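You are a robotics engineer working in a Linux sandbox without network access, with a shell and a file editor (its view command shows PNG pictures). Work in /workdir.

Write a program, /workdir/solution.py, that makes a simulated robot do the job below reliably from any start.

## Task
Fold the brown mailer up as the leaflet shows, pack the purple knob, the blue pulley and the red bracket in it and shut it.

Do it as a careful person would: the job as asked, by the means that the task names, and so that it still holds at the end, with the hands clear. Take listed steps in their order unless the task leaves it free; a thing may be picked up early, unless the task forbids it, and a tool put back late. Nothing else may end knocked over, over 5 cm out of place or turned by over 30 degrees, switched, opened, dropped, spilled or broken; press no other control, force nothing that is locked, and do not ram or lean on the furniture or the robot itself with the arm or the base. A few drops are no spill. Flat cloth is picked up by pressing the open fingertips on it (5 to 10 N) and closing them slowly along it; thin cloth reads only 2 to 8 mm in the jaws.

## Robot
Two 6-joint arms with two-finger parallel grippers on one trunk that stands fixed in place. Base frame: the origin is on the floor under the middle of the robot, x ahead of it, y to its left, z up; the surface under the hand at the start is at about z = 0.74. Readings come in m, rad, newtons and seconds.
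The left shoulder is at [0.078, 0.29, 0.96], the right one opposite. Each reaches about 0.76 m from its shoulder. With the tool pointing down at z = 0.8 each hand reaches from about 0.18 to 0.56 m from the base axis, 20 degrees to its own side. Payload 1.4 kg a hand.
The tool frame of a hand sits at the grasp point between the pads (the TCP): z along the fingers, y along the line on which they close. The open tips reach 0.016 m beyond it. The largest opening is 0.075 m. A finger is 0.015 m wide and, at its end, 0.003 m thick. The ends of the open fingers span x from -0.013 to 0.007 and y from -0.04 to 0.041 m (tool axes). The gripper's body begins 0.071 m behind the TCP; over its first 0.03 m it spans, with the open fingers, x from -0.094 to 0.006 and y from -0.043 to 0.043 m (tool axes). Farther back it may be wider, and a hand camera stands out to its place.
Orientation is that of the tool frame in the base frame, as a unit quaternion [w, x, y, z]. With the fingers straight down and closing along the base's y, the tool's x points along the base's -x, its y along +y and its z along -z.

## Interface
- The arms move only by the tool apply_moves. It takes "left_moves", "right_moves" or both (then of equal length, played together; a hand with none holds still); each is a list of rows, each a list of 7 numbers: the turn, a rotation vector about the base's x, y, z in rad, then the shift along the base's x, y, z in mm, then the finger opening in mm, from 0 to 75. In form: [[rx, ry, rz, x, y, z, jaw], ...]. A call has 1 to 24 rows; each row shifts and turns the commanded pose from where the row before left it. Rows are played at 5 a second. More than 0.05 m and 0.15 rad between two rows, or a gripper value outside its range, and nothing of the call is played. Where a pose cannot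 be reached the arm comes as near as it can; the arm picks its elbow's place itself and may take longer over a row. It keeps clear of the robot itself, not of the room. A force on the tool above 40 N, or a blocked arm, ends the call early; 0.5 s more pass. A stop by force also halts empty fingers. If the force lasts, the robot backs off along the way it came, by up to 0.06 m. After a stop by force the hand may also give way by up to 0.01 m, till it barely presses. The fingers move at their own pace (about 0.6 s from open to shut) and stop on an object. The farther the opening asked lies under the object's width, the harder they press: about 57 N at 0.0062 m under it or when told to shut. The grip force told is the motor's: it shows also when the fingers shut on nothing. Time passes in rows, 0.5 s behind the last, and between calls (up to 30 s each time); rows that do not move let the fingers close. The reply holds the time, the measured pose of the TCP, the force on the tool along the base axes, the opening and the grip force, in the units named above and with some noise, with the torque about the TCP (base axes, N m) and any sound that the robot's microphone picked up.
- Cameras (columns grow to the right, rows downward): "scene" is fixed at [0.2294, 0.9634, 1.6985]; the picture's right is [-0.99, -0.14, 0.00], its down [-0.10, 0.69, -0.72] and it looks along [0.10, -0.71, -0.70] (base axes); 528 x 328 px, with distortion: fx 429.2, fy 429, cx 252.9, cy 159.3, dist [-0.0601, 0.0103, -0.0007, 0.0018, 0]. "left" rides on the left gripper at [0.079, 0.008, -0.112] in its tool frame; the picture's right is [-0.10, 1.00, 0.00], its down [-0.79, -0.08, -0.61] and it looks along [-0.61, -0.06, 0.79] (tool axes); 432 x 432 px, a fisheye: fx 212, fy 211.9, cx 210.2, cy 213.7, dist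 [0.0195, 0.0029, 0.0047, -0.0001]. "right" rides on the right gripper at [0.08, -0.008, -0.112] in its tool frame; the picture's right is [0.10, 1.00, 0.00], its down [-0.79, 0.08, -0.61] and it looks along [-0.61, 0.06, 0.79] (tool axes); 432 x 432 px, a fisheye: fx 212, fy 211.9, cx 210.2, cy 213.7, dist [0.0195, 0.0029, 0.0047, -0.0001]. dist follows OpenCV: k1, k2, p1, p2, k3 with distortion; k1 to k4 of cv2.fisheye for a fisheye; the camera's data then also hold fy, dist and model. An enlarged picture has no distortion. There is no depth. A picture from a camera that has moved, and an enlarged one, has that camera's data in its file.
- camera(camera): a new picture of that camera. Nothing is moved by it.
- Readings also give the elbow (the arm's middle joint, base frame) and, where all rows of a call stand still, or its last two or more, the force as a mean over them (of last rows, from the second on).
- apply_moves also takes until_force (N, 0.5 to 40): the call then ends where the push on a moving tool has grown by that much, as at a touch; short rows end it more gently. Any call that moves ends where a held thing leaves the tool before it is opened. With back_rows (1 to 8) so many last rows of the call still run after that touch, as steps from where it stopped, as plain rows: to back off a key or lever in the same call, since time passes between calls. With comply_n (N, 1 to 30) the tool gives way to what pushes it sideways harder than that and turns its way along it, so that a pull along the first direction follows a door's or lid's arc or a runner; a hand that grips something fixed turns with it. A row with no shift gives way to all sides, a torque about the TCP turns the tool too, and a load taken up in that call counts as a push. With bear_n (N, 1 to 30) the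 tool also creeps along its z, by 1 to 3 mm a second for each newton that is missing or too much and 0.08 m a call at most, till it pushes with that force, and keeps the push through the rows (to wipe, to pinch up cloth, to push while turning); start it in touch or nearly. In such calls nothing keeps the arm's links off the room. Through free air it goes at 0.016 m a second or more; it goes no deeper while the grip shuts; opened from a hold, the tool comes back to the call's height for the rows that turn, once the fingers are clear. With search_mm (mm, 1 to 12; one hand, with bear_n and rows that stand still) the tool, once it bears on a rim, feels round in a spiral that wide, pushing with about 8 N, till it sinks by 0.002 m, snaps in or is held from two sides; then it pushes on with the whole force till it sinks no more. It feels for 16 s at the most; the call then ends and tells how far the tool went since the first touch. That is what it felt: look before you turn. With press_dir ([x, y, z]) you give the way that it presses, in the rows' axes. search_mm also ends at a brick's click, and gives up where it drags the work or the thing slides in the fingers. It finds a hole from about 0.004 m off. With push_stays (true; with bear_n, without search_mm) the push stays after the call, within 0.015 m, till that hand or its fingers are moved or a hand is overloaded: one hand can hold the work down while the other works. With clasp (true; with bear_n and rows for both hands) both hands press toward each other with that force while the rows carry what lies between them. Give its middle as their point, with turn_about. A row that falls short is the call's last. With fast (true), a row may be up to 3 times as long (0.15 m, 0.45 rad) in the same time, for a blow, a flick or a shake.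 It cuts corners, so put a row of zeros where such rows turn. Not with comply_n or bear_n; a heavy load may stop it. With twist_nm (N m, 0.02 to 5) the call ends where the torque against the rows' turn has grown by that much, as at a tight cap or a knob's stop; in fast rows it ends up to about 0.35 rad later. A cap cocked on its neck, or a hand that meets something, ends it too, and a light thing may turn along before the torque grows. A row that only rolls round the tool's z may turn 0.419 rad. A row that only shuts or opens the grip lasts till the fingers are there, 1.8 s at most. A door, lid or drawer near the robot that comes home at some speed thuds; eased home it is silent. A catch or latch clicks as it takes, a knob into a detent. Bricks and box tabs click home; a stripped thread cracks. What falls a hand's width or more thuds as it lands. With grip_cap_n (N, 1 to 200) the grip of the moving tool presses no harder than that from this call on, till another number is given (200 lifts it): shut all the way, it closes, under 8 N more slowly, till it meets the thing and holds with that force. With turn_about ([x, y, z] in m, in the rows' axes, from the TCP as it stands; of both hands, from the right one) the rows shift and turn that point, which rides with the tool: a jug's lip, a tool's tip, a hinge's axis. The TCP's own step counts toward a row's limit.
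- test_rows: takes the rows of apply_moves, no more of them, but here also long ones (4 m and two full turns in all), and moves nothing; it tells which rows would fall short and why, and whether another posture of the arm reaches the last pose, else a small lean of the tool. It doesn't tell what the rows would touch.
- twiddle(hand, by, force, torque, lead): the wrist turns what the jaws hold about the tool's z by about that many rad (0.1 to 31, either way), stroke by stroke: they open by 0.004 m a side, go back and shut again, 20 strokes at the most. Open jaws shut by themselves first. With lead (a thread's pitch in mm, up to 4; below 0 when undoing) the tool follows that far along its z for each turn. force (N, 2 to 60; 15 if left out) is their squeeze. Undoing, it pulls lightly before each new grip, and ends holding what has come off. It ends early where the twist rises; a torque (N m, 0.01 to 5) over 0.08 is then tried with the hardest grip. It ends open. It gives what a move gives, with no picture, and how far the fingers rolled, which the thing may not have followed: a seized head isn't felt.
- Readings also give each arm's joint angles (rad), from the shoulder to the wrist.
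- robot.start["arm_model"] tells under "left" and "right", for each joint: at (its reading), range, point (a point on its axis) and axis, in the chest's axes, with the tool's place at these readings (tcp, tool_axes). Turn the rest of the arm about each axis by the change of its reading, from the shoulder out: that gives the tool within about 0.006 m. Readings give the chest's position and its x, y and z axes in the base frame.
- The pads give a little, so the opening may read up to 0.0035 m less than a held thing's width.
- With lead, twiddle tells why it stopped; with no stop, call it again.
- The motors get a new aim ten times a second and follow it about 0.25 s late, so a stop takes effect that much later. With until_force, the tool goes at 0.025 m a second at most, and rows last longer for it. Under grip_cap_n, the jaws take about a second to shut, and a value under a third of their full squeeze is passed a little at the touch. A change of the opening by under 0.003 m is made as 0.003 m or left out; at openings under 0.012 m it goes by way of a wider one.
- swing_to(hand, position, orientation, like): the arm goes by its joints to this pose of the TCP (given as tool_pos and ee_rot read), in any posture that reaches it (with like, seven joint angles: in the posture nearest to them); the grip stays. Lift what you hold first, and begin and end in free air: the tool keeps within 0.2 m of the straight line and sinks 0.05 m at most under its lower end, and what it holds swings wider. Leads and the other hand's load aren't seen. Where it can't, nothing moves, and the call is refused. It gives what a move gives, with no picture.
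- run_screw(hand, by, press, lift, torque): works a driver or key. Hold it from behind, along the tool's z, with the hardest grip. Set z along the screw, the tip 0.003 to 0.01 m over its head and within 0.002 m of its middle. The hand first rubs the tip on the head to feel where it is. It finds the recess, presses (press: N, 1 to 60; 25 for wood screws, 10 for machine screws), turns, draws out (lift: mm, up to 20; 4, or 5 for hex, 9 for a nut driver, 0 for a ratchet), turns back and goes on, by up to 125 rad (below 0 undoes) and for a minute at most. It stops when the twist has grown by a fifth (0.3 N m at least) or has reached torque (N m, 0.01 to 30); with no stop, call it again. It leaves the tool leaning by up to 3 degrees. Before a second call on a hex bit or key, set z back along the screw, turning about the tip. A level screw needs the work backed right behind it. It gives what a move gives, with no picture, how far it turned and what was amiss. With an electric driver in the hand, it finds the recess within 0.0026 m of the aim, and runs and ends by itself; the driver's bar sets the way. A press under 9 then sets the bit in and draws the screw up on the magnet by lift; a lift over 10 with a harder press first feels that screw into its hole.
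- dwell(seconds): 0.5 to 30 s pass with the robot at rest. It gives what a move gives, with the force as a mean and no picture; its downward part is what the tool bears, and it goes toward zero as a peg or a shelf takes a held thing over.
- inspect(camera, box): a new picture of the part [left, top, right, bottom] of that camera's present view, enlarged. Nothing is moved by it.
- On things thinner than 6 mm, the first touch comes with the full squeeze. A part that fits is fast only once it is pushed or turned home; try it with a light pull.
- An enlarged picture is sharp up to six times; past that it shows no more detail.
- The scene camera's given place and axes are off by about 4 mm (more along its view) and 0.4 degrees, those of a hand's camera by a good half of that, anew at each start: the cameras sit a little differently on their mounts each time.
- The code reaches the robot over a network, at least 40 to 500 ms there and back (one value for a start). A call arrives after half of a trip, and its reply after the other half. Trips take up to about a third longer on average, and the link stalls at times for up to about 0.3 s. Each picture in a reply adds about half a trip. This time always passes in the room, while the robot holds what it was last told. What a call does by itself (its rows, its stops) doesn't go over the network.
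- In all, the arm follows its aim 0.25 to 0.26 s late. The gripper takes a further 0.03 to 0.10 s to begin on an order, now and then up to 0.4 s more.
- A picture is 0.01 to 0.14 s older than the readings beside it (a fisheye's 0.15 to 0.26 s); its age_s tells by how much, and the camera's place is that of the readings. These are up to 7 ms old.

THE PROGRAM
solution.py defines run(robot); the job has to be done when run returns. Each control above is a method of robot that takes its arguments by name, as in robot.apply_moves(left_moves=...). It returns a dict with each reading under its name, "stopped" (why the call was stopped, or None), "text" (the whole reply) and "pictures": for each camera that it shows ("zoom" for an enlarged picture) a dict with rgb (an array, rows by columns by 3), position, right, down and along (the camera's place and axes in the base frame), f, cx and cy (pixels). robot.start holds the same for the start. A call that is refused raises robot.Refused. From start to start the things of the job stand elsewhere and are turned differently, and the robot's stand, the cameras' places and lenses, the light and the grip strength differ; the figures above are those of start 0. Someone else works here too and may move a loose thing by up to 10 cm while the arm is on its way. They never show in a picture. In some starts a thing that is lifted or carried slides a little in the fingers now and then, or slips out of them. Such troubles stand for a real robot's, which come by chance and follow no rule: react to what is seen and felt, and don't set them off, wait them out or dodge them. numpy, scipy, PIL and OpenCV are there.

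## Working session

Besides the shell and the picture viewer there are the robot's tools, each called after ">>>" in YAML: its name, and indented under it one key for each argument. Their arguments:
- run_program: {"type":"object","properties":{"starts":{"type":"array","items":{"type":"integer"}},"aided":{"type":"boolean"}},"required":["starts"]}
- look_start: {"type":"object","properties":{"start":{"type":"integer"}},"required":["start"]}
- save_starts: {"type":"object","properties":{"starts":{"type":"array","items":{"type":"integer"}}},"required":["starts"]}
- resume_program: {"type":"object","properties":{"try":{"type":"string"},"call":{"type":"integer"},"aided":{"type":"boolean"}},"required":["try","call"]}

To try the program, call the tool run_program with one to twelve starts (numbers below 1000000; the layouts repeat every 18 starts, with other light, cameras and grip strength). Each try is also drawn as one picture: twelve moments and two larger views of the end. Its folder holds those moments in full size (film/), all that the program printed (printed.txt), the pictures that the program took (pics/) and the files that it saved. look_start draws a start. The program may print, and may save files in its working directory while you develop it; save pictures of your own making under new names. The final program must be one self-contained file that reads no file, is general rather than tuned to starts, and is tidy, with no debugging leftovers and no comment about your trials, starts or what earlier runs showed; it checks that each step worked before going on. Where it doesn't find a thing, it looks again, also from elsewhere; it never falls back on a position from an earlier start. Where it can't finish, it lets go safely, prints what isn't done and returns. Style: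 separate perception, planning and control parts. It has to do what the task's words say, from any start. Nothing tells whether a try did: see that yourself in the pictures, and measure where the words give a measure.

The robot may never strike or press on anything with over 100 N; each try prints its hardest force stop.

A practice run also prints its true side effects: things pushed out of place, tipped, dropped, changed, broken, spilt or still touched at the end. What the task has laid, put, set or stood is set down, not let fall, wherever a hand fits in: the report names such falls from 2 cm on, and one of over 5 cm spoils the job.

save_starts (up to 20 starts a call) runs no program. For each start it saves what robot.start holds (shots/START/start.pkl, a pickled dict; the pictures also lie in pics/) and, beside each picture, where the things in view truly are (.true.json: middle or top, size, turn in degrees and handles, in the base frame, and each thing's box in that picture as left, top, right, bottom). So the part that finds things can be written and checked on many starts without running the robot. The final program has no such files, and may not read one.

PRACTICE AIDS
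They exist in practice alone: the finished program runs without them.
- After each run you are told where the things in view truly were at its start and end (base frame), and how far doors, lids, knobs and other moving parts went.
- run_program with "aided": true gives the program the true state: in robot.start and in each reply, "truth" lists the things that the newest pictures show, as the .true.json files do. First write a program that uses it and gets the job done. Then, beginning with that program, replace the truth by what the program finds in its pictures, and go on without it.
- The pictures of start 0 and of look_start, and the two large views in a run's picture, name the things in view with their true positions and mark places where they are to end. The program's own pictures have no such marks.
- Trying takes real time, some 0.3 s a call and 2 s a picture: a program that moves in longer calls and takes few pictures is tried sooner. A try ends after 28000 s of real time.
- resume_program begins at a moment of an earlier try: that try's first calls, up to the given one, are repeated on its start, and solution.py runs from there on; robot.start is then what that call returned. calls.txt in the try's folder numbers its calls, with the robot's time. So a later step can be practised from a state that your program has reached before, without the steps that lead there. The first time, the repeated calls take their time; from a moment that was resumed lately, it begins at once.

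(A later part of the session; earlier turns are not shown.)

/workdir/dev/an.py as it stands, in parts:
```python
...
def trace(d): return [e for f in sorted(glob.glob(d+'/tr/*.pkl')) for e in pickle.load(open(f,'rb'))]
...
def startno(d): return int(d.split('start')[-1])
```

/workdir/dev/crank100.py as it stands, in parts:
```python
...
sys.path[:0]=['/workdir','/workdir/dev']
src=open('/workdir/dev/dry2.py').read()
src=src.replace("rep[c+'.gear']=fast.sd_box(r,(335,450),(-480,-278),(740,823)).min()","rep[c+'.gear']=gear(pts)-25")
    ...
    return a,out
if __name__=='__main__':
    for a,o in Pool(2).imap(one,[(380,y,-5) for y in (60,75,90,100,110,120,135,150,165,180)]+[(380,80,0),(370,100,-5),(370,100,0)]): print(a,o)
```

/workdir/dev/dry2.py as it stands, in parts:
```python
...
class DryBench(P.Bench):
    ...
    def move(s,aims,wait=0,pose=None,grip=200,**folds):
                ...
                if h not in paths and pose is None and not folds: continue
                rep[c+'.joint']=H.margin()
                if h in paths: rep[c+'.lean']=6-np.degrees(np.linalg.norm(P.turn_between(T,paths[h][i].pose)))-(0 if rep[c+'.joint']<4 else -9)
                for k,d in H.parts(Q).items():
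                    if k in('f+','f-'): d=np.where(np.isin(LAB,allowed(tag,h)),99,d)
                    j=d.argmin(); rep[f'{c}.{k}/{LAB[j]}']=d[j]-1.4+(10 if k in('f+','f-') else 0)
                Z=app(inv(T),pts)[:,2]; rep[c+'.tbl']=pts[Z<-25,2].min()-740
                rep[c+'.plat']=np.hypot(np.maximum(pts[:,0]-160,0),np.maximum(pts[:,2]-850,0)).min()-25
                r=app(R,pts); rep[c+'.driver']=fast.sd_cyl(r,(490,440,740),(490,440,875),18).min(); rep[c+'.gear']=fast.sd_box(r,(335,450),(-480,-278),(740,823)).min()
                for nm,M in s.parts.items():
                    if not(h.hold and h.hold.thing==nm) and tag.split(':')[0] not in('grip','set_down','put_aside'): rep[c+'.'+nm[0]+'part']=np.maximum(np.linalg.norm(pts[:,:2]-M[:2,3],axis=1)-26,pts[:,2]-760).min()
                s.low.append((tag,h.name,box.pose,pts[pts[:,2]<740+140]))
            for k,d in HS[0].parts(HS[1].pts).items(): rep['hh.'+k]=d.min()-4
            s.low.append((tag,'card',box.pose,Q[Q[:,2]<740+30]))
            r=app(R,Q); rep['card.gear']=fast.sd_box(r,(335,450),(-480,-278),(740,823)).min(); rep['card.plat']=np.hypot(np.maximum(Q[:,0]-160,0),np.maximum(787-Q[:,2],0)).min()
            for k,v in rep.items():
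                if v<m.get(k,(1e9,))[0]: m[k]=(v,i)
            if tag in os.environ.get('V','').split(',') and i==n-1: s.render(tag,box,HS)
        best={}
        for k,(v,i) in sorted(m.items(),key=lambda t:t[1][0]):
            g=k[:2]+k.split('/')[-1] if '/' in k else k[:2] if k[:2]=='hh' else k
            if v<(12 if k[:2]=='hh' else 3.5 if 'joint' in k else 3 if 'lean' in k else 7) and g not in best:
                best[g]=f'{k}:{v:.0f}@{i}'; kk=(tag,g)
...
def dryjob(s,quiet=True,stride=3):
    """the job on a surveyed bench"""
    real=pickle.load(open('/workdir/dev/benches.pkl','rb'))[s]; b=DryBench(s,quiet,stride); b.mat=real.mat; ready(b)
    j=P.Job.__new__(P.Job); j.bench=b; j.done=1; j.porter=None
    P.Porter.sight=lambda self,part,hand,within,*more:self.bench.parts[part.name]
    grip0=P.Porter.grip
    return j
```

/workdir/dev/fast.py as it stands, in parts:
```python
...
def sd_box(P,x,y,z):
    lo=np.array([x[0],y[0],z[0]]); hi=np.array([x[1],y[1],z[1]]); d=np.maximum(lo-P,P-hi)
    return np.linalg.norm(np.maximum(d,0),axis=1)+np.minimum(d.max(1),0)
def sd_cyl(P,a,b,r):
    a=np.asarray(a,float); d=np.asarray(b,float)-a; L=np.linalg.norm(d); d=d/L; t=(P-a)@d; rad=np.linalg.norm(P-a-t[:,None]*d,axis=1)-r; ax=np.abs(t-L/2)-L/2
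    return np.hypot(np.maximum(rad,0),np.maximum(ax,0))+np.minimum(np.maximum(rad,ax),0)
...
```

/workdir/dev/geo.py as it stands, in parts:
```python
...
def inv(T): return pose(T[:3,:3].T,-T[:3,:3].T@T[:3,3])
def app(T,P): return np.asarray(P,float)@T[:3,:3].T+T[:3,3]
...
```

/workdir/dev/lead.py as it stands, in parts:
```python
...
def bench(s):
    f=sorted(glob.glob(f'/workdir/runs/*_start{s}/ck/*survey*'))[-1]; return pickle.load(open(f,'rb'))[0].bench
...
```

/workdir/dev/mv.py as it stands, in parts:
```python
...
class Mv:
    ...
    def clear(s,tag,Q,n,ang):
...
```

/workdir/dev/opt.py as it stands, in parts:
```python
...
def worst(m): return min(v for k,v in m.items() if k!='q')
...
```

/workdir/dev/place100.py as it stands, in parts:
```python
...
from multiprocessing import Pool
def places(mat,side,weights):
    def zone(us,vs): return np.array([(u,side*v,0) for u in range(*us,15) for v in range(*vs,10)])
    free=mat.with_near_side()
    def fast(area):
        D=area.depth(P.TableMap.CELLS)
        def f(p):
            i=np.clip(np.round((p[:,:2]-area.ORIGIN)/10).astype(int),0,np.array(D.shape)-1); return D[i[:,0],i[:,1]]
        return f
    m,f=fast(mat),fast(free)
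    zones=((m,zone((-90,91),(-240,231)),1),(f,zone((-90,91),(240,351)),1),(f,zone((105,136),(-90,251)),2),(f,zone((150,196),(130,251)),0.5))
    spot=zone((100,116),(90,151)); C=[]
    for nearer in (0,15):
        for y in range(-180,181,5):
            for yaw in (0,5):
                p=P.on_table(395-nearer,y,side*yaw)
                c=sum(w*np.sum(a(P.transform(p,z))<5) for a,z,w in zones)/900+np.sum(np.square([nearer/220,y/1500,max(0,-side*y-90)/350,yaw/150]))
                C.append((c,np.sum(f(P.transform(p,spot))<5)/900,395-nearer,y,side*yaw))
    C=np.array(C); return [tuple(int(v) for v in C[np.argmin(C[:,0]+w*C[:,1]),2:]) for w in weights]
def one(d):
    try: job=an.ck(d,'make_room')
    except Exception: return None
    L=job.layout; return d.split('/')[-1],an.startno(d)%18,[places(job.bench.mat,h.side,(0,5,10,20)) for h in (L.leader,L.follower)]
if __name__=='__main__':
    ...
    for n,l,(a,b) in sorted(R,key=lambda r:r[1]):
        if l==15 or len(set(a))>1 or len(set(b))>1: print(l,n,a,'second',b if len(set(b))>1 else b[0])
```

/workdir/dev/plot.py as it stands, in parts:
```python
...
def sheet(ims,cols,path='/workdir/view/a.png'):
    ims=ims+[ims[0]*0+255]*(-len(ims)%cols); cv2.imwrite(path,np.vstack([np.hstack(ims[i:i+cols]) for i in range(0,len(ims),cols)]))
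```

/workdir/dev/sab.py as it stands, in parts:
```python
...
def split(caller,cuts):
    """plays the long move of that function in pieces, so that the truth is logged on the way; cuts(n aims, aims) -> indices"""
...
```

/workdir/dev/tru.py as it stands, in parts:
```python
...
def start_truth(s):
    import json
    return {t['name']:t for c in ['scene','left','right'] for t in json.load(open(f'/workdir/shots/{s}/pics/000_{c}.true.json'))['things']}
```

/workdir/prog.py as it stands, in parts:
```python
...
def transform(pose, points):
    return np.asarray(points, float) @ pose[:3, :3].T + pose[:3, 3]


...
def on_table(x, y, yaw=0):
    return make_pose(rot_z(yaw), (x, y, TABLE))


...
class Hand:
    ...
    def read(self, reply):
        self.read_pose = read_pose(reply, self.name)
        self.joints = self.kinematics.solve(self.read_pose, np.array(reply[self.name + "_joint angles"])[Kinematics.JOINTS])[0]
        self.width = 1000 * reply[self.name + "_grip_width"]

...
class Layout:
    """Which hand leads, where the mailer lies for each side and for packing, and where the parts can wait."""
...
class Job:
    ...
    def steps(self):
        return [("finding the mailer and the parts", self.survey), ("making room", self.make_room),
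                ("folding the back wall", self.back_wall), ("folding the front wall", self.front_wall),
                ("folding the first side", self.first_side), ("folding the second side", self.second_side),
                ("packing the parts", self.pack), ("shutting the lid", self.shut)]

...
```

```bash
cd /workdir && sed -n 1700,1704p prog.py; sed -n 62,105p src/5_planning.py; diff dev/validated_091.py prog.py | head -90
```

```text
            bench.move({hand: aims, helper: [holding[-1].but(push=holding[-1].push - 0.4 * aim.push * (1, 1, 0)) for aim in aims]},
                       **hand.own_folds(wing=17))
        pinch = grip.pinch(frame)
        bench.move({hand: [edge(148, 25), grip.fork(frame, 152, 25, step=30), grip.fork(frame, 144, 2), grip.fork(frame, 143, 2, down(2)),
                           grip.fork(frame, 130, 2, (0, -3, -1), 5), grip.fork(frame, 119, 7, (0, -2, 0), 5),
    def pose(self, tool, jaw=0, push=NO_PUSH, step=14):
        return Aim(self.frame @ tool @ self.mirror, jaw, self.vector(push), step)

    def tip(self, point, turn, jaw=0, finger=0, push=NO_PUSH, step=30):
        return self.pose(tip_pose(point, turn, jaw, finger), jaw, push, step)

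    def beside(self, aim, offset, step=30):
        return Aim(shift(*self.vector(offset)) @ aim.pose, aim.jaw, step=step)


class WingGrip:
    """The poses of a hand that pinches the lid's wing and so steers the lid and the back wall.

    The pads turn on the card as the wall comes up: 'twist' is the tool's turn about them.
    """

    PAD = np.array([-3, 0, 5.0])

    def __init__(self, hand):
        self.hand = hand
        self.along, self.aside = 182.0, 0.0

    def tool(self, back, wing, twist, lid=0):
        turn = rot_x(-90) @ rot_y(twist) @ TOOL_DOWN
        grip = make_pose(turn, [self.along, 120, CARD / 2] - turn @ self.PAD)
        return shift(y=self.aside) @ panel_pose("wing", {"back": back, "lid": lid, "wing": wing}) @ grip

    def aim(self, frame, back, wing, twist, lid=0, push=NO_PUSH, jaw=0, step=14):
        return Reach(self.hand, frame).pose(self.tool(back, wing, twist, lid), jaw, push, step)

    def pry(self, frame, v, z, push=NO_PUSH, step=30):
        """The outer finger's pad at the flat wing's edge; far out, the tool leans so that the elbow stays bent."""
        reach = Reach(self.hand, frame)
        distance = np.linalg.norm((transform(reach.frame, (197, 136, 0)) - self.hand.kinematics.points[0])[:2])
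        return reach.tip((197, v, z), attitude(0, -np.interp(distance, [580, 635], [18, 42]), 8), 46, 1, push, step)

    def fork(self, frame, v, z, push=NO_PUSH, step=8):
        """The open jaws round the wing's raised edge; the place is that of the lower fingertip."""
        turn = self.tool(0, 35, self.first_twist(frame))[:3, :3]
        return Reach(self.hand, frame).pose(make_pose(turn, [185, v, z] - turn @ (PAD_MIDDLE + [0, 25, 0])), 50, push, step)

    def pinch(self, frame):
        return self.aim(frame, 0, 35, self.first_twist(frame))

11d10
< from contextlib import suppress
408a408
> WELL_LIT_CARD = 185
456c456
<         pale = ramp(self.saturation, 0.22, 0.17) * ramp(self.value, 115, 135) * (1 - glaring_card)
---
>         pale = ramp(self.saturation, 0.22, 0.17) * ramp(self.value / self.exposure(), 115, 135) * (1 - glaring_card)
463a464,468
>     def exposure(self):
>         """1 for a well lit picture, and less the dimmer the card in it is."""
>         card = self.value[self.card > 0.5]
>         return float(np.clip(np.percentile(card, 90) / WELL_LIT_CARD, 0.5, 1)) if len(card) > 1500 else 1.0
> 
1128,1129c1133,1136
<         """The outer finger's pad at the flat wing's edge."""
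<         return Reach(self.hand, frame).tip((197, v, z), attitude(0, -18, 8), 46, 1, push, step)
---
>         """The outer finger's pad at the flat wing's edge; far out, the tool leans so that the elbow stays bent."""
>         reach = Reach(self.hand, frame)
>         distance = np.linalg.norm((transform(reach.frame, (197, 136, 0)) - self.hand.kinematics.points[0])[:2])
>         return reach.tip((197, v, z), attitude(0, -np.interp(distance, [580, 635], [18, 42]), 8), 46, 1, push, step)
1530,1531c1537,1538
<     def look(self, hands, spread=ON_TABLE, others=()):
<         """Takes pictures from where these hands are and fits the mailer to them, from the belief and from other guesses."""
---
>     def sees(self, hands, spread=ON_TABLE, others=()):
>         """Takes pictures from where these hands are; tells whether the mailer fits them, from the belief or from other guesses."""
1539c1546
<             raise Setback("the mailer is not to be made out")
---
>             return False
1542a1550,1554
>         return True
> 
>     def look(self, hands, spread=ON_TABLE, others=()):
>         if not self.sees(hands, spread, others):
>             raise Setback("the mailer is not to be made out")
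1770,1771c1782,1785
<         bench.move({hand: [self.steer(78, 5, frame=shift(z=20) @ start), self.steer(69, 7, frame=shift(z=50) @ start),
<                            self.steer(60, 8, frame=air, step=20)],
---
>         lifted = self.steer(60, 8, frame=air, step=20)
>         # The mailer's weight bends the wing back and the back wall farther up.
>         hanging = shift(z=-8) @ lifted.pose @ inverse(self.steer(73, -10, frame=np.eye(4)).pose)
>         bench.move({hand: [self.steer(78, 5, frame=shift(z=20) @ start), self.steer(69, 7, frame=shift(z=50) @ start), lifted],
1773,1774c1787
<                    wait=2, pose=shift(z=-12) @ air @ tilt(10), back=70)
<         bench.look([helper], IN_THE_AIR)
---
>                    wait=2, pose=hanging, back=73, **hand.own_folds(wing=-10))
1803a1817
>         seen_from_afar = bench.sees([helper], IN_THE_AIR)
1805,1806c1819,1820
<         with suppress(Setback):  # this nearer look only refines the last one
<             bench.look([helper], IN_THE_AIR)
---
>         if not (bench.sees([helper], IN_THE_AIR) or seen_from_afar):
>             raise Setback("the lifted mailer is not to be made out")
```

```bash
cd /workdir && python3 - <<'E'
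s=open('dev/place100.py').read()
s=s.replace("spot=zone((100,116),(90,151))","spot=zone((108,109),(105,126))")
s=s.replace("np.sum(f(P.transform(p,spot))<5)/900,","max(0,35-f(P.transform(p,spot)).min()),")
s=s.replace("C[:,0]+w*C[:,1]","C[:,0]+(C[:,1]/w)**2").replace("(0,5,10,20)","(1e9,250,170,120)")
open('dev/place101.py','w').write(s)
E
OMP_NUM_THREADS=1 python3 dev/place101.py; python3 - <<'E'
import sys,glob
sys.path.insert(0,'/workdir/dev'); import an
n=0
for dd in sorted(glob.glob('/workdir/runs/0[89]*_start*')):
    if an.startno(dd)%18!=15 or not glob.glob(dd+'/tr/*'): continue
    S={}; n+=1
    for e in an.trace(dd):
        for t in e.get('truth') or []:
            if t['name'] in('spool pinion','crank gear','bearing plate','gear holder','mailer leaflet'): S.setdefault(t['name'],set()).add((*t['centre'],t['yaw']))
    m={k:v for k,v in S.items() if len(v)>1}
    if m: print(dd,m)
print(n,'runs checked')
E
```

```text
76 maps, layouts [0, 1, 2, 3, 4, 5, 6, 7, 8, 9, 10, 11, 12, 13, 14, 15, 16, 17]
15 081_start536523 [(380, 100, -5), (380, 90, -5), (380, 90, -5), (380, 90, -5)] second (380, 145, 5)
15 081_start598641 [(380, 120, -5), (380, 85, -5), (380, 85, -5), (380, 85, -5)] second (380, 125, 5)
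15 083_start213 [(380, 100, -5), (380, 90, -5), (380, 90, -5), (380, 90, -5)] second (380, 125, 5)
15 083_start536523 [(380, 100, -5), (380, 90, -5), (380, 90, -5), (380, 90, -5)] second (380, 145, 5)
15 084_start213 [(380, 110, -5), (380, 95, -5), (380, 95, -5), (380, 95, -5)] second (380, 125, 5)
15 084_start438927 [(380, 100, -5), (380, 100, -5), (380, 85, -5), (380, 85, -5)] second (380, 125, 0)
15 084_start536523 [(380, 100, -5), (380, 95, -5), (380, 95, -5), (380, 95, -5)] second (380, 145, 5)
15 085_start545883 [(380, 120, -5), (380, 90, -5), (380, 85, -5), (380, 85, -5)] second (380, 125, 5)
15 092_start1815 [(380, 110, -5), (380, 110, -5), (380, 105, -5), (380, 105, -5)] second (380, 135, 5)
15 092_start3615 [(380, 100, -5), (380, 90, -5), (380, 85, -5), (380, 85, -5)] second (380, 130, 5)
15 092_start5415 [(380, 100, -5), (380, 95, -5), (380, 95, -5), (380, 95, -5)] second (380, 135, 5)
15 092_start7215 [(380, 120, -5), (380, 80, -5), (380, 75, -5), (380, 75, -5)] second (380, 125, 5)
15 092_start84003 [(380, 110, -5), (380, 105, -5), (380, 105, -5), (380, 105, -5)] second (380, 135, 5)
15 092_start698523 [(380, 155, -5), (380, 165, -5), (380, 165, -5), (380, 165, -5)] second (380, 125, 5)
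15 097_start1815 [(380, 110, -5), (380, 110, -5), (380, 105, -5), (380, 105, -5)] second (380, 135, 5)
15 097_start5415 [(380, 115, 0), (380, 95, -5), (380, 95, -5), (380, 95, -5)] second (380, 145, 5)
15 097_start7215 [(380, 120, -5), (380, 80, -5), (380, 75, -5), (380, 75, -5)] second (380, 135, 5)
15 097_start9015 [(380, 110, -5), (380, 85, -5), (380, 85, -5), (380, 85, -5)] second (380, 125, 5)
15 097_start10815 [(380, 120, -5), (380, 120, -5), (380, 85, -5), (380, 85, -5)] second (380, 125, 5)
15 097_start698523 [(380, 165, -5), (380, 170, -5), (380, 180, -5), (380, 180, -5)] second (380, 125, 5)
/workdir/runs/083_start213 {'mailer leaflet': {(0.479, 0.54, 0.873, -28.0), (0.486, 0.544, 0.873, -27.0)}}
/workdir/runs/083_start536523 {'mailer leaflet': {(0.491, 0.548, 0.873, -27.0), (0.479, 0.54, 0.873, -28.0)}}
/workdir/runs/084_start213 {'mailer leaflet': {(0.479, 0.54, 0.873, -28.0), (0.482, 0.543, 0.873, -28.0)}}
/workdir/runs/084_start438927 {'bearing plate': {(0.524, -0.142, 0.744, -45.0), (0.523, -0.141, 0.744, -45.0)}, 'mailer leaflet': {(0.484, 0.559, 0.873, -31.0), (0.479, 0.54, 0.873, -28.0)}}
/workdir/runs/084_start536523 {'mailer leaflet': {(0.482, 0.543, 0.873, -27.0), (0.494, 0.554, 0.873, -25.0), (0.479, 0.54, 0.873, -28.0)}}
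/workdir/runs/085_start545883 {'mailer leaflet': {(0.479, 0.54, 0.873, -28.0), (0.482, 0.542, 0.873, -28.0)}}
21 runs checked
```

```bash
cd /workdir && python3 - <<'E'
import sys,glob
sys.path.insert(0,'/workdir/dev'); import an,numpy as np
import collections
for dd in sorted(glob.glob('/workdir/runs/0[89]*_start*')):
    if not glob.glob(dd+'/tr/*'): continue
    last={};out=[]
    for e in an.trace(dd):
        seen=collections.Counter(t['name'] for t in e.get('truth') or [])
        for t in e.get('truth') or []:
            n=t['name']
            if n.startswith(('brown','purple knob','blue pulley','red bracket','spacer','crank')) or 'screw' in n or 'nut' in n or seen[n]>1: continue
            cur=(*[round(1000*v) for v in t['centre'][:2]],round(t.get('yaw',0)))
            if n in last and cur!=last[n][0] and np.abs(np.subtract(cur,last[n][0])).max()<40: out.append(f"{n}: {last[n][1]} -> {e['call']} {e.get('tag')} by {np.subtract(cur,last[n][0])}")
            last[n]=(cur,(e['call'],e.get('tag')))
    if out: print(dd.split('/')[-1],an.startno(dd)%18,*out,sep='\n    ')
E
```

```text
083_start213
    15
    mailer leaflet: (108, 'pry_wing:1645') -> 348 pick:2099 by [7 4 1]
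083_start536523
    15
    mailer leaflet: (106, 'making room') -> 376 pick:2099 by [12  8  1]
084_start213
    15
    mailer leaflet: (106, 'making room') -> 376 pick:2107 by [3 3 0]
084_start438927
    15
    mailer leaflet: (104, 'making room') -> 371 pick:2107 by [ 5 19 -3]
    bearing plate: (406, 'grip:2130') -> 576 take_front_wall:2036 by [ 1 -1  0]
084_start536523
    15
    mailer leaflet: (126, 'pry_wing:1652') -> 146 take_stock:1506 by [3 3 1]
    mailer leaflet: (154, 'pry_wing:1652') -> 433 pick:2107 by [12 11  2]
085_start545883
    15
    mailer leaflet: (106, 'making room') -> 356 pick:2115 by [3 2 0]
```

```bash
cd /workdir && cat > dev/leaf100.py <<'E'
import sys,numpy as np,types
sys.path[:0]=['/workdir','/workdir/dev']
src=open('/workdir/dev/dry2.py').read()
src=src.replace("rep[c+'.gear']=fast.sd_box(r,(335,450),(-480,-278),(740,823)).min()","rep[c+'.gear']=gear(pts,s.start)-25")
src=src.replace("rep['card.gear']=fast.sd_box(r,(335,450),(-480,-278),(740,823)).min()","rep['card.gear']=gear(Q,s.start)-25")
src+='''
import functools
@functools.lru_cache(None)
def leaf(s):
    t=tru.start_truth(s)['mailer leaflet']; return inv(P.on_table(1000*t['centre'][0],1000*t['centre'][1],t['yaw']))
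def gear(p,s):
    q=app(leaf(s),p); n=np.array([-265,133.])/np.hypot(265,133)
    return np.max([np.abs(q[:,0])-210,(q[:,1]+96)*n[0]+q[:,2]*n[1],q[:,2]-265,q[:,1]-96],0).min()
'''
D=types.ModuleType('D'); exec(src,D.__dict__); P=D.P
from multiprocessing import Pool
def one(a):
    s,y=a
    if y: P.Layout.folding_place=lambda s,h:P.on_table(380,90,-5) if h.side<0 else P.on_table(380,*y)
    j=D.dryjob(s,stride=2); b=j.bench
    try:
        for name,step in j.steps()[1:]: step()
    except P.Setback as e: return a,str(e)
    return a,{tag+'.'+k.split('.')[0]:round(v+25) for (tag,g),(v,k) in b.worst.items() if 'gear' in k}
if __name__=='__main__':
    for a,o in Pool(2).imap(one,[(15,(125,5)),(15,(145,5))]): print(a,o)
E
OMP_NUM_THREADS=1 python3 dev/leaf100.py; python3 - <<'E'
import cv2,glob,numpy as np,sys
sys.path.insert(0,'/workdir/dev'); import tru
ims=[]
for s in (478365,450969):
    F=sorted(glob.glob(f'/workdir/runs/099_start{s}/film/*.png')); a=cv2.imread(F[0])
    for f in (F[4],F[5],F[6],F[7],F[8],F[11]):
        b=cv2.imread(f); g=lambda x:cv2.cvtColor(x,cv2.COLOR_BGR2GRAY)
        im=np.dstack([g(a),g(a),g(b)])[30:330,380:]; cv2.putText(im,f"{s} {f.split('/')[-1]}",(4,14),0,.45,(0,255,0),1); ims.append(im)
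tru.sheet(ims,6)
E
```

```text
(15, (125, 5)) {'make_room:2443.card': 7, 'pick:2150.card': 7, 'grip:2170.l': 5, 'grip:2170.card': 7, 'grip:2171.card': 7, 'grip:2171.l': 14, 'grip:2175.card': 7, 'grip:2175.l': 24, 'put_aside:2212.card': 7, 'put_aside:2212.l': 21, 'set_down:2184.l': 4, 'set_down:2184.card': 7, 'set_down:2188.l': 4, 'set_down:2188.card': 7, 'pry_wing:1684.card': 7, 'pry_wing:1695.card': 7, 'pry_wing:1700.card': 7, 'pry_wing:1703.card': 7, 'bring_to_place:1718.card': 7, 'bring_to_place:1723.card': 17, 'fold_ear:1877.l': -14, 'fold_ear:1879.l': 21, 'lift_flap:1925.l': 21, 'lift_flap:1926.l': 12, 'lift_flap:1927.l': 1, 'lift_flap:1928.l': 30, 'lift_flap:1929.l': -4, 'raise_straight_flap:1936.l': 12, 'raise_straight_flap:1937.l': 25, 'put_in:2234.l': 30}
(15, (145, 5)) {'make_room:2443.card': 7, 'pick:2150.card': 7, 'grip:2170.l': 5, 'grip:2170.card': 7, 'grip:2171.card': 7, 'grip:2171.l': 14, 'grip:2175.card': 7, 'grip:2175.l': 24, 'put_aside:2212.card': 7, 'put_aside:2212.l': 21, 'set_down:2184.l': 4, 'set_down:2184.card': 7, 'set_down:2188.l': 4, 'set_down:2188.card': 7, 'pry_wing:1684.card': 7, 'pry_wing:1695.card': 7, 'pry_wing:1700.card': 7, 'pry_wing:1703.card': 7, 'bring_to_place:1718.card': 7, 'bring_to_place:1723.card': 17, 'fold_ear:1877.l': -32, 'fold_ear:1879.l': 2, 'lift_flap:1925.l': 4, 'lift_flap:1926.l': -4, 'lift_flap:1927.l': -15, 'lift_flap:1928.l': 12, 'lift_flap:1929.l': -21, 'raise_straight_flap:1936.l': -4, 'raise_straight_flap:1937.l': 8, 'put_in:2234.l': 30}
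```

View /workdir/view/a.png

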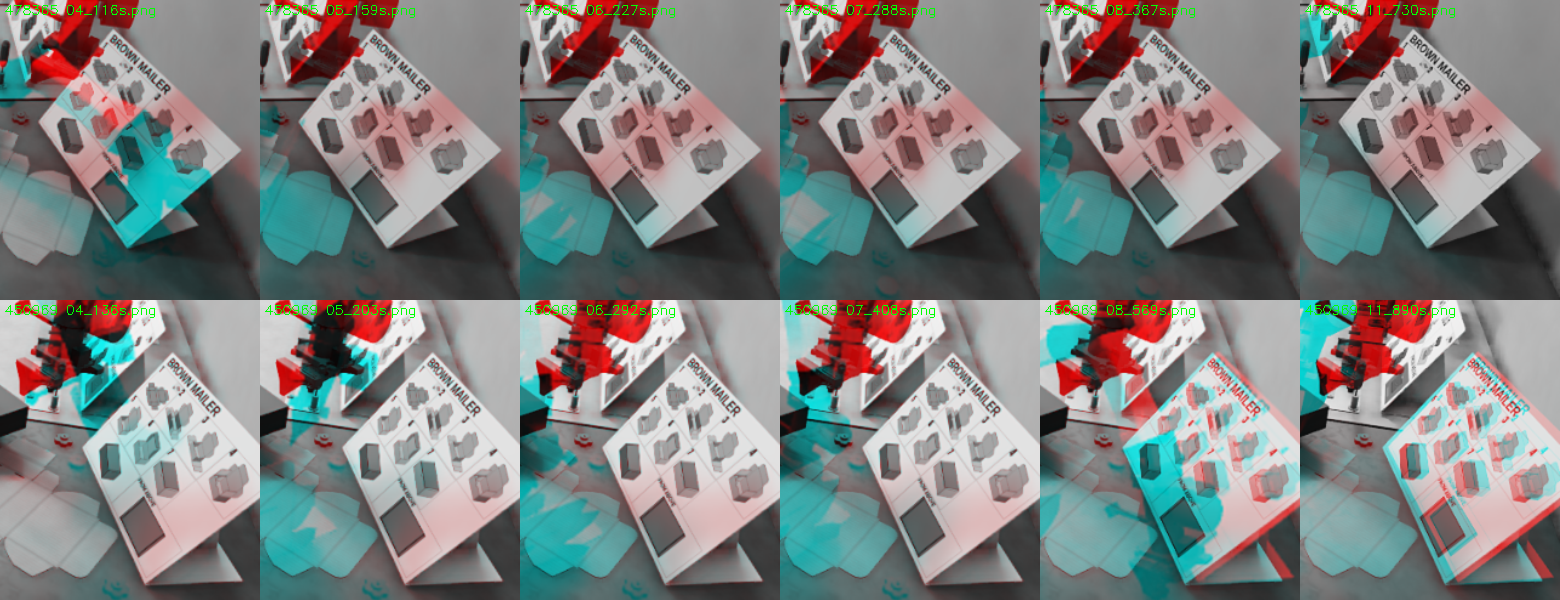

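```bash
cd /workdir && python3 - <<'E'
s=open('dev/leaf100.py').read()
s=s.replace("""    q=app(leaf(s),p); n=""","""    if MODE: return min(fast.sd_cyl(p,(490,13,745),(490,13,790),6).min(),fast.sd_cyl(p,(492,11,755),(520,-17,755),10).min(),fast.sd_cyl(p,(546,57,745),(546,57,805),13).min(),fast.sd_cyl(p,(595,7,745),(595,7,823),26).min())
    q=app(leaf(s),p); n=""")
s=s.replace("    s,y=a\n","    s,y,D.MODE=a\n").replace("j.steps()[1:]: step()","j.steps()[1:7]:\n            if name.endswith('second side'): b.worst.clear()\n            step()")
s=s.replace("[(15,(125,5)),(15,(145,5))]","[(15,y,m) for y in ((110,5),(95,5),(80,5),(60,5),(110,0),(95,0),(80,0),(60,0)) for m in (0,1)]").replace("if 'gear' in k}","if 'gear' in k and v<0 and tag[:4] not in('pick','grip','put_','set_d')}")
open('dev/leaf101.py','w').write(s)
s=open('dev/place101.py').read()
s=s.replace("def places(mat,side,weights):","def places(mat,side,weights,second=False):").replace("    spot=","    if second: zones=((m,zone((-90,91),(-110,231)),1),zones[1],(f,zone((105,136),(90,251)),2),zones[3])\n    spot=")
s=s.replace("[places(job.bench.mat,h.side,(1e9,250,170,120)) for h in (L.leader,L.follower)]","[places(job.bench.mat,L.leader.side,(170,)),places(job.bench.mat,L.follower.side,(1e9,))+places(job.bench.mat,L.follower.side,(170,),True)]")
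s=s.replace("if l==15 or len(set(a))>1 or len(set(b))>1: ","")
open('dev/place102.py','w').write(s)
E
export OMP_NUM_THREADS=1; python3 dev/leaf101.py; python3 dev/place102.py
```

```text
(15, (110, 5), 0) {'fold_ear:1877.l': -1, 'lift_flap:1927.l': 14, 'lift_flap:1929.l': 9}
(15, (110, 5), 1) {}
(15, (95, 5), 0) {'fold_ear:1877.l': 12, 'lift_flap:1929.l': 22}
(15, (95, 5), 1) {}
(15, (80, 5), 0) {}
(15, (80, 5), 1) {}
(15, (60, 5), 0) {}
(15, (60, 5), 1) {}
(15, (110, 0), 0) {'fold_ear:1877.l': -2, 'lift_flap:1925.l': 19, 'lift_flap:1926.l': 11, 'lift_flap:1927.l': -1, 'lift_flap:1929.l': -6, 'raise_straight_flap:1936.l': 11, 'raise_straight_flap:1937.l': 24}
(15, (110, 0), 1) {}
(15, (95, 0), 0) {'fold_ear:1877.l': 11, 'lift_flap:1926.l': 24, 'lift_flap:1927.l': 13, 'lift_flap:1929.l': 7, 'raise_straight_flap:1936.l': 24}
(15, (95, 0), 1) {}
(15, (80, 0), 0) {'fold_ear:1877.l': 24, 'lift_flap:1929.l': 20}
(15, (80, 0), 1) {}
(15, (60, 0), 0) {}
(15, (60, 0), 1) {}
76 maps, layouts [0, 1, 2, 3, 4, 5, 6, 7, 8, 9, 10, 11, 12, 13, 14, 15, 16, 17]
0 081_start628812 [(395, -45, 0)] second (395, 60, 0)
0 085_start237240 [(395, 0, 0)] second (395, 80, 0)
0 088_start306 [(395, 0, 0)] second (395, 65, 0)
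1 081_start455041 [(395, 0, 0)] second (395, -100, 0)
1 085_start829081 [(395, 0, 0)] second (395, -100, 0)
1 088_start307 [(395, 0, 0)] second (395, -65, 0)
2 081_start533036 [(395, -30, 0)] second (395, -140, 0)
2 083_start200 [(395, -30, 0)] second (395, -140, 0)
2 084_start200 [(395, -30, 0)] second (395, -140, 0)
2 088_start308 [(395, -30, 0)] second (395, -140, 0)
2 097_start308 [(395, -30, 0)] second (395, -140, 0)
3 083_start201 [(395, 40, 0)] second (395, -65, 0)
3 084_start201 [(395, 40, 0)] second (395, -60, 0)
3 085_start727347 [(395, 25, 0)] second (395, -60, 0)
3 088_start309 [(395, 25, 0)] second (395, -45, 0)
4 081_start566752 [(395, 5, 0)] second (395, -65, 0)
4 084_start202 [(395, 20, 0)] second (395, -60, 0)
4 088_start310 [(395, 5, 0)] second (395, -60, 0)
4 097_start310 [(395, 5, 0)] second (395, -60, 0)
4 097_start795244 [(395, 20, 0)] second (395, -45, 0)
5 083_start203 [(395, -30, 0)] second (395, -140, 0)
5 085_start969251 [(395, -30, 0)] second (395, -140, 0)
5 088_start311 [(395, -35, 0)] second (395, -140, 0)
6 081_start986244 [(395, 80, 0)] second (395, 0, 0)
6 083_start986244 [(395, 80, 0)] second (395, 0, 0)
6 085_start128148 [(395, 65, 0)] second (395, 0, 0)
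6 088_start312 [(395, 80, 0)] second (395, 0, 0)
7 081_start22273 [(395, -105, 0)] second (395, 0, 0)
7 083_start205 [(395, -100, 0)] second (395, 0, 0)
8 081_start189854 [(395, 5, 0)] second (395, -90, 0)
8 083_start206 [(395, 5, 0)] second (395, -90, 0)
8 084_start206 [(395, 5, 0)] second (395, -85, 0)
8 085_start206 [(395, 5, 0)] second (395, -85, 0)
9 083_start207 [(395, -5, 0)] second [(395, 85, -5), (395, 80, 0)]
9 084_start207 [(395, -25, 0)] second [(395, 85, -5), (395, 80, 0)]
9 085_start207 [(395, -5, 0)] second [(395, 85, -5), (395, 80, 0)]
10 085_start380314 [(395, 120, 0)] second [(395, 10, 0), (395, 0, 0)]
11 081_start177401 [(395, -100, 0)] second (395, 0, 0)
11 084_start209 [(395, -100, 0)] second (395, 0, 0)
12 081_start400620 [(395, 40, 0)] second (395, -40, 0)
12 083_start210 [(395, 40, 0)] second (395, -40, 0)
12 083_start400620 [(395, 40, 0)] second (395, -40, 0)
12 084_start495030 [(395, 5, 0)] second (395, -45, 0)
12 085_start228378 [(395, 25, 0)] second (395, -85, 0)
12 097_start1812 [(395, 20, 0)] second (395, -60, 0)
12 097_start495030 [(395, 5, 0)] second (395, -45, 0)
13 081_start660019 [(395, -90, 5)] second [(395, 5, -5), (395, 25, 0)]
13 084_start281749 [(395, -100, 0)] second [(395, 5, -5), (395, 25, 0)]
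13 088_start301 [(395, -65, 0)] second (395, 0, 0)
14 085_start264308 [(395, 65, 0)] second (395, 0, 0)
14 088_start302 [(395, 65, 0)] second (395, 0, 0)
15 081_start536523 [(380, 90, -5)] second [(380, 145, 5), (395, 60, 0)]
15 081_start598641 [(380, 85, -5)] second [(380, 125, 5), (395, 40, 0)]
15 083_start213 [(380, 90, -5)] second [(380, 125, 5), (395, 45, 0)]
15 083_start536523 [(380, 90, -5)] second [(380, 145, 5), (395, 60, 0)]
15 084_start213 [(380, 95, -5)] second [(380, 125, 5), (395, 45, 0)]
15 084_start438927 [(380, 85, -5)] second [(380, 125, 0), (395, 45, 0)]
15 084_start536523 [(380, 95, -5)] second [(380, 145, 5), (380, 60, 0)]
15 085_start545883 [(380, 85, -5)] second [(380, 125, 5), (395, 50, 0)]
15 092_start1815 [(380, 105, -5)] second [(380, 135, 5), (395, 60, 0)]
15 092_start3615 [(380, 85, -5)] second [(380, 130, 5), (395, 45, 0)]
15 092_start5415 [(380, 95, -5)] second [(380, 135, 5), (395, 65, 0)]
15 092_start7215 [(380, 75, -5)] second [(380, 125, 5), (395, 40, 0)]
15 092_start84003 [(380, 105, -5)] second [(380, 135, 5), (395, 60, 0)]
15 092_start698523 [(380, 165, -5)] second [(380, 125, 5), (395, 45, 0)]
15 097_start1815 [(380, 105, -5)] second [(380, 135, 5), (395, 60, 0)]
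15 097_start5415 [(380, 95, -5)] second [(380, 145, 5), (395, 65, 0)]
15 097_start7215 [(380, 75, -5)] second [(380, 135, 5), (395, 40, 0)]
15 097_start9015 [(380, 85, -5)] second [(380, 125, 5), (395, 40, 0)]
15 097_start10815 [(380, 85, -5)] second [(380, 125, 5), (395, 40, 0)]
15 097_start698523 [(380, 180, -5)] second [(380, 125, 5), (395, 40, 0)]
16 088_start304 [(395, 0, 0)] second (395, 85, 0)
17 083_start215 [(395, -100, 0)] second (395, 0, 0)
17 084_start215 [(395, -100, 0)] second (395, 0, 0)
17 085_start918809 [(395, -115, 5)] second [(395, -35, 0), (395, 0, 0)]
17 088_start305 [(395, -80, 0)] second (395, 0, 0)
```

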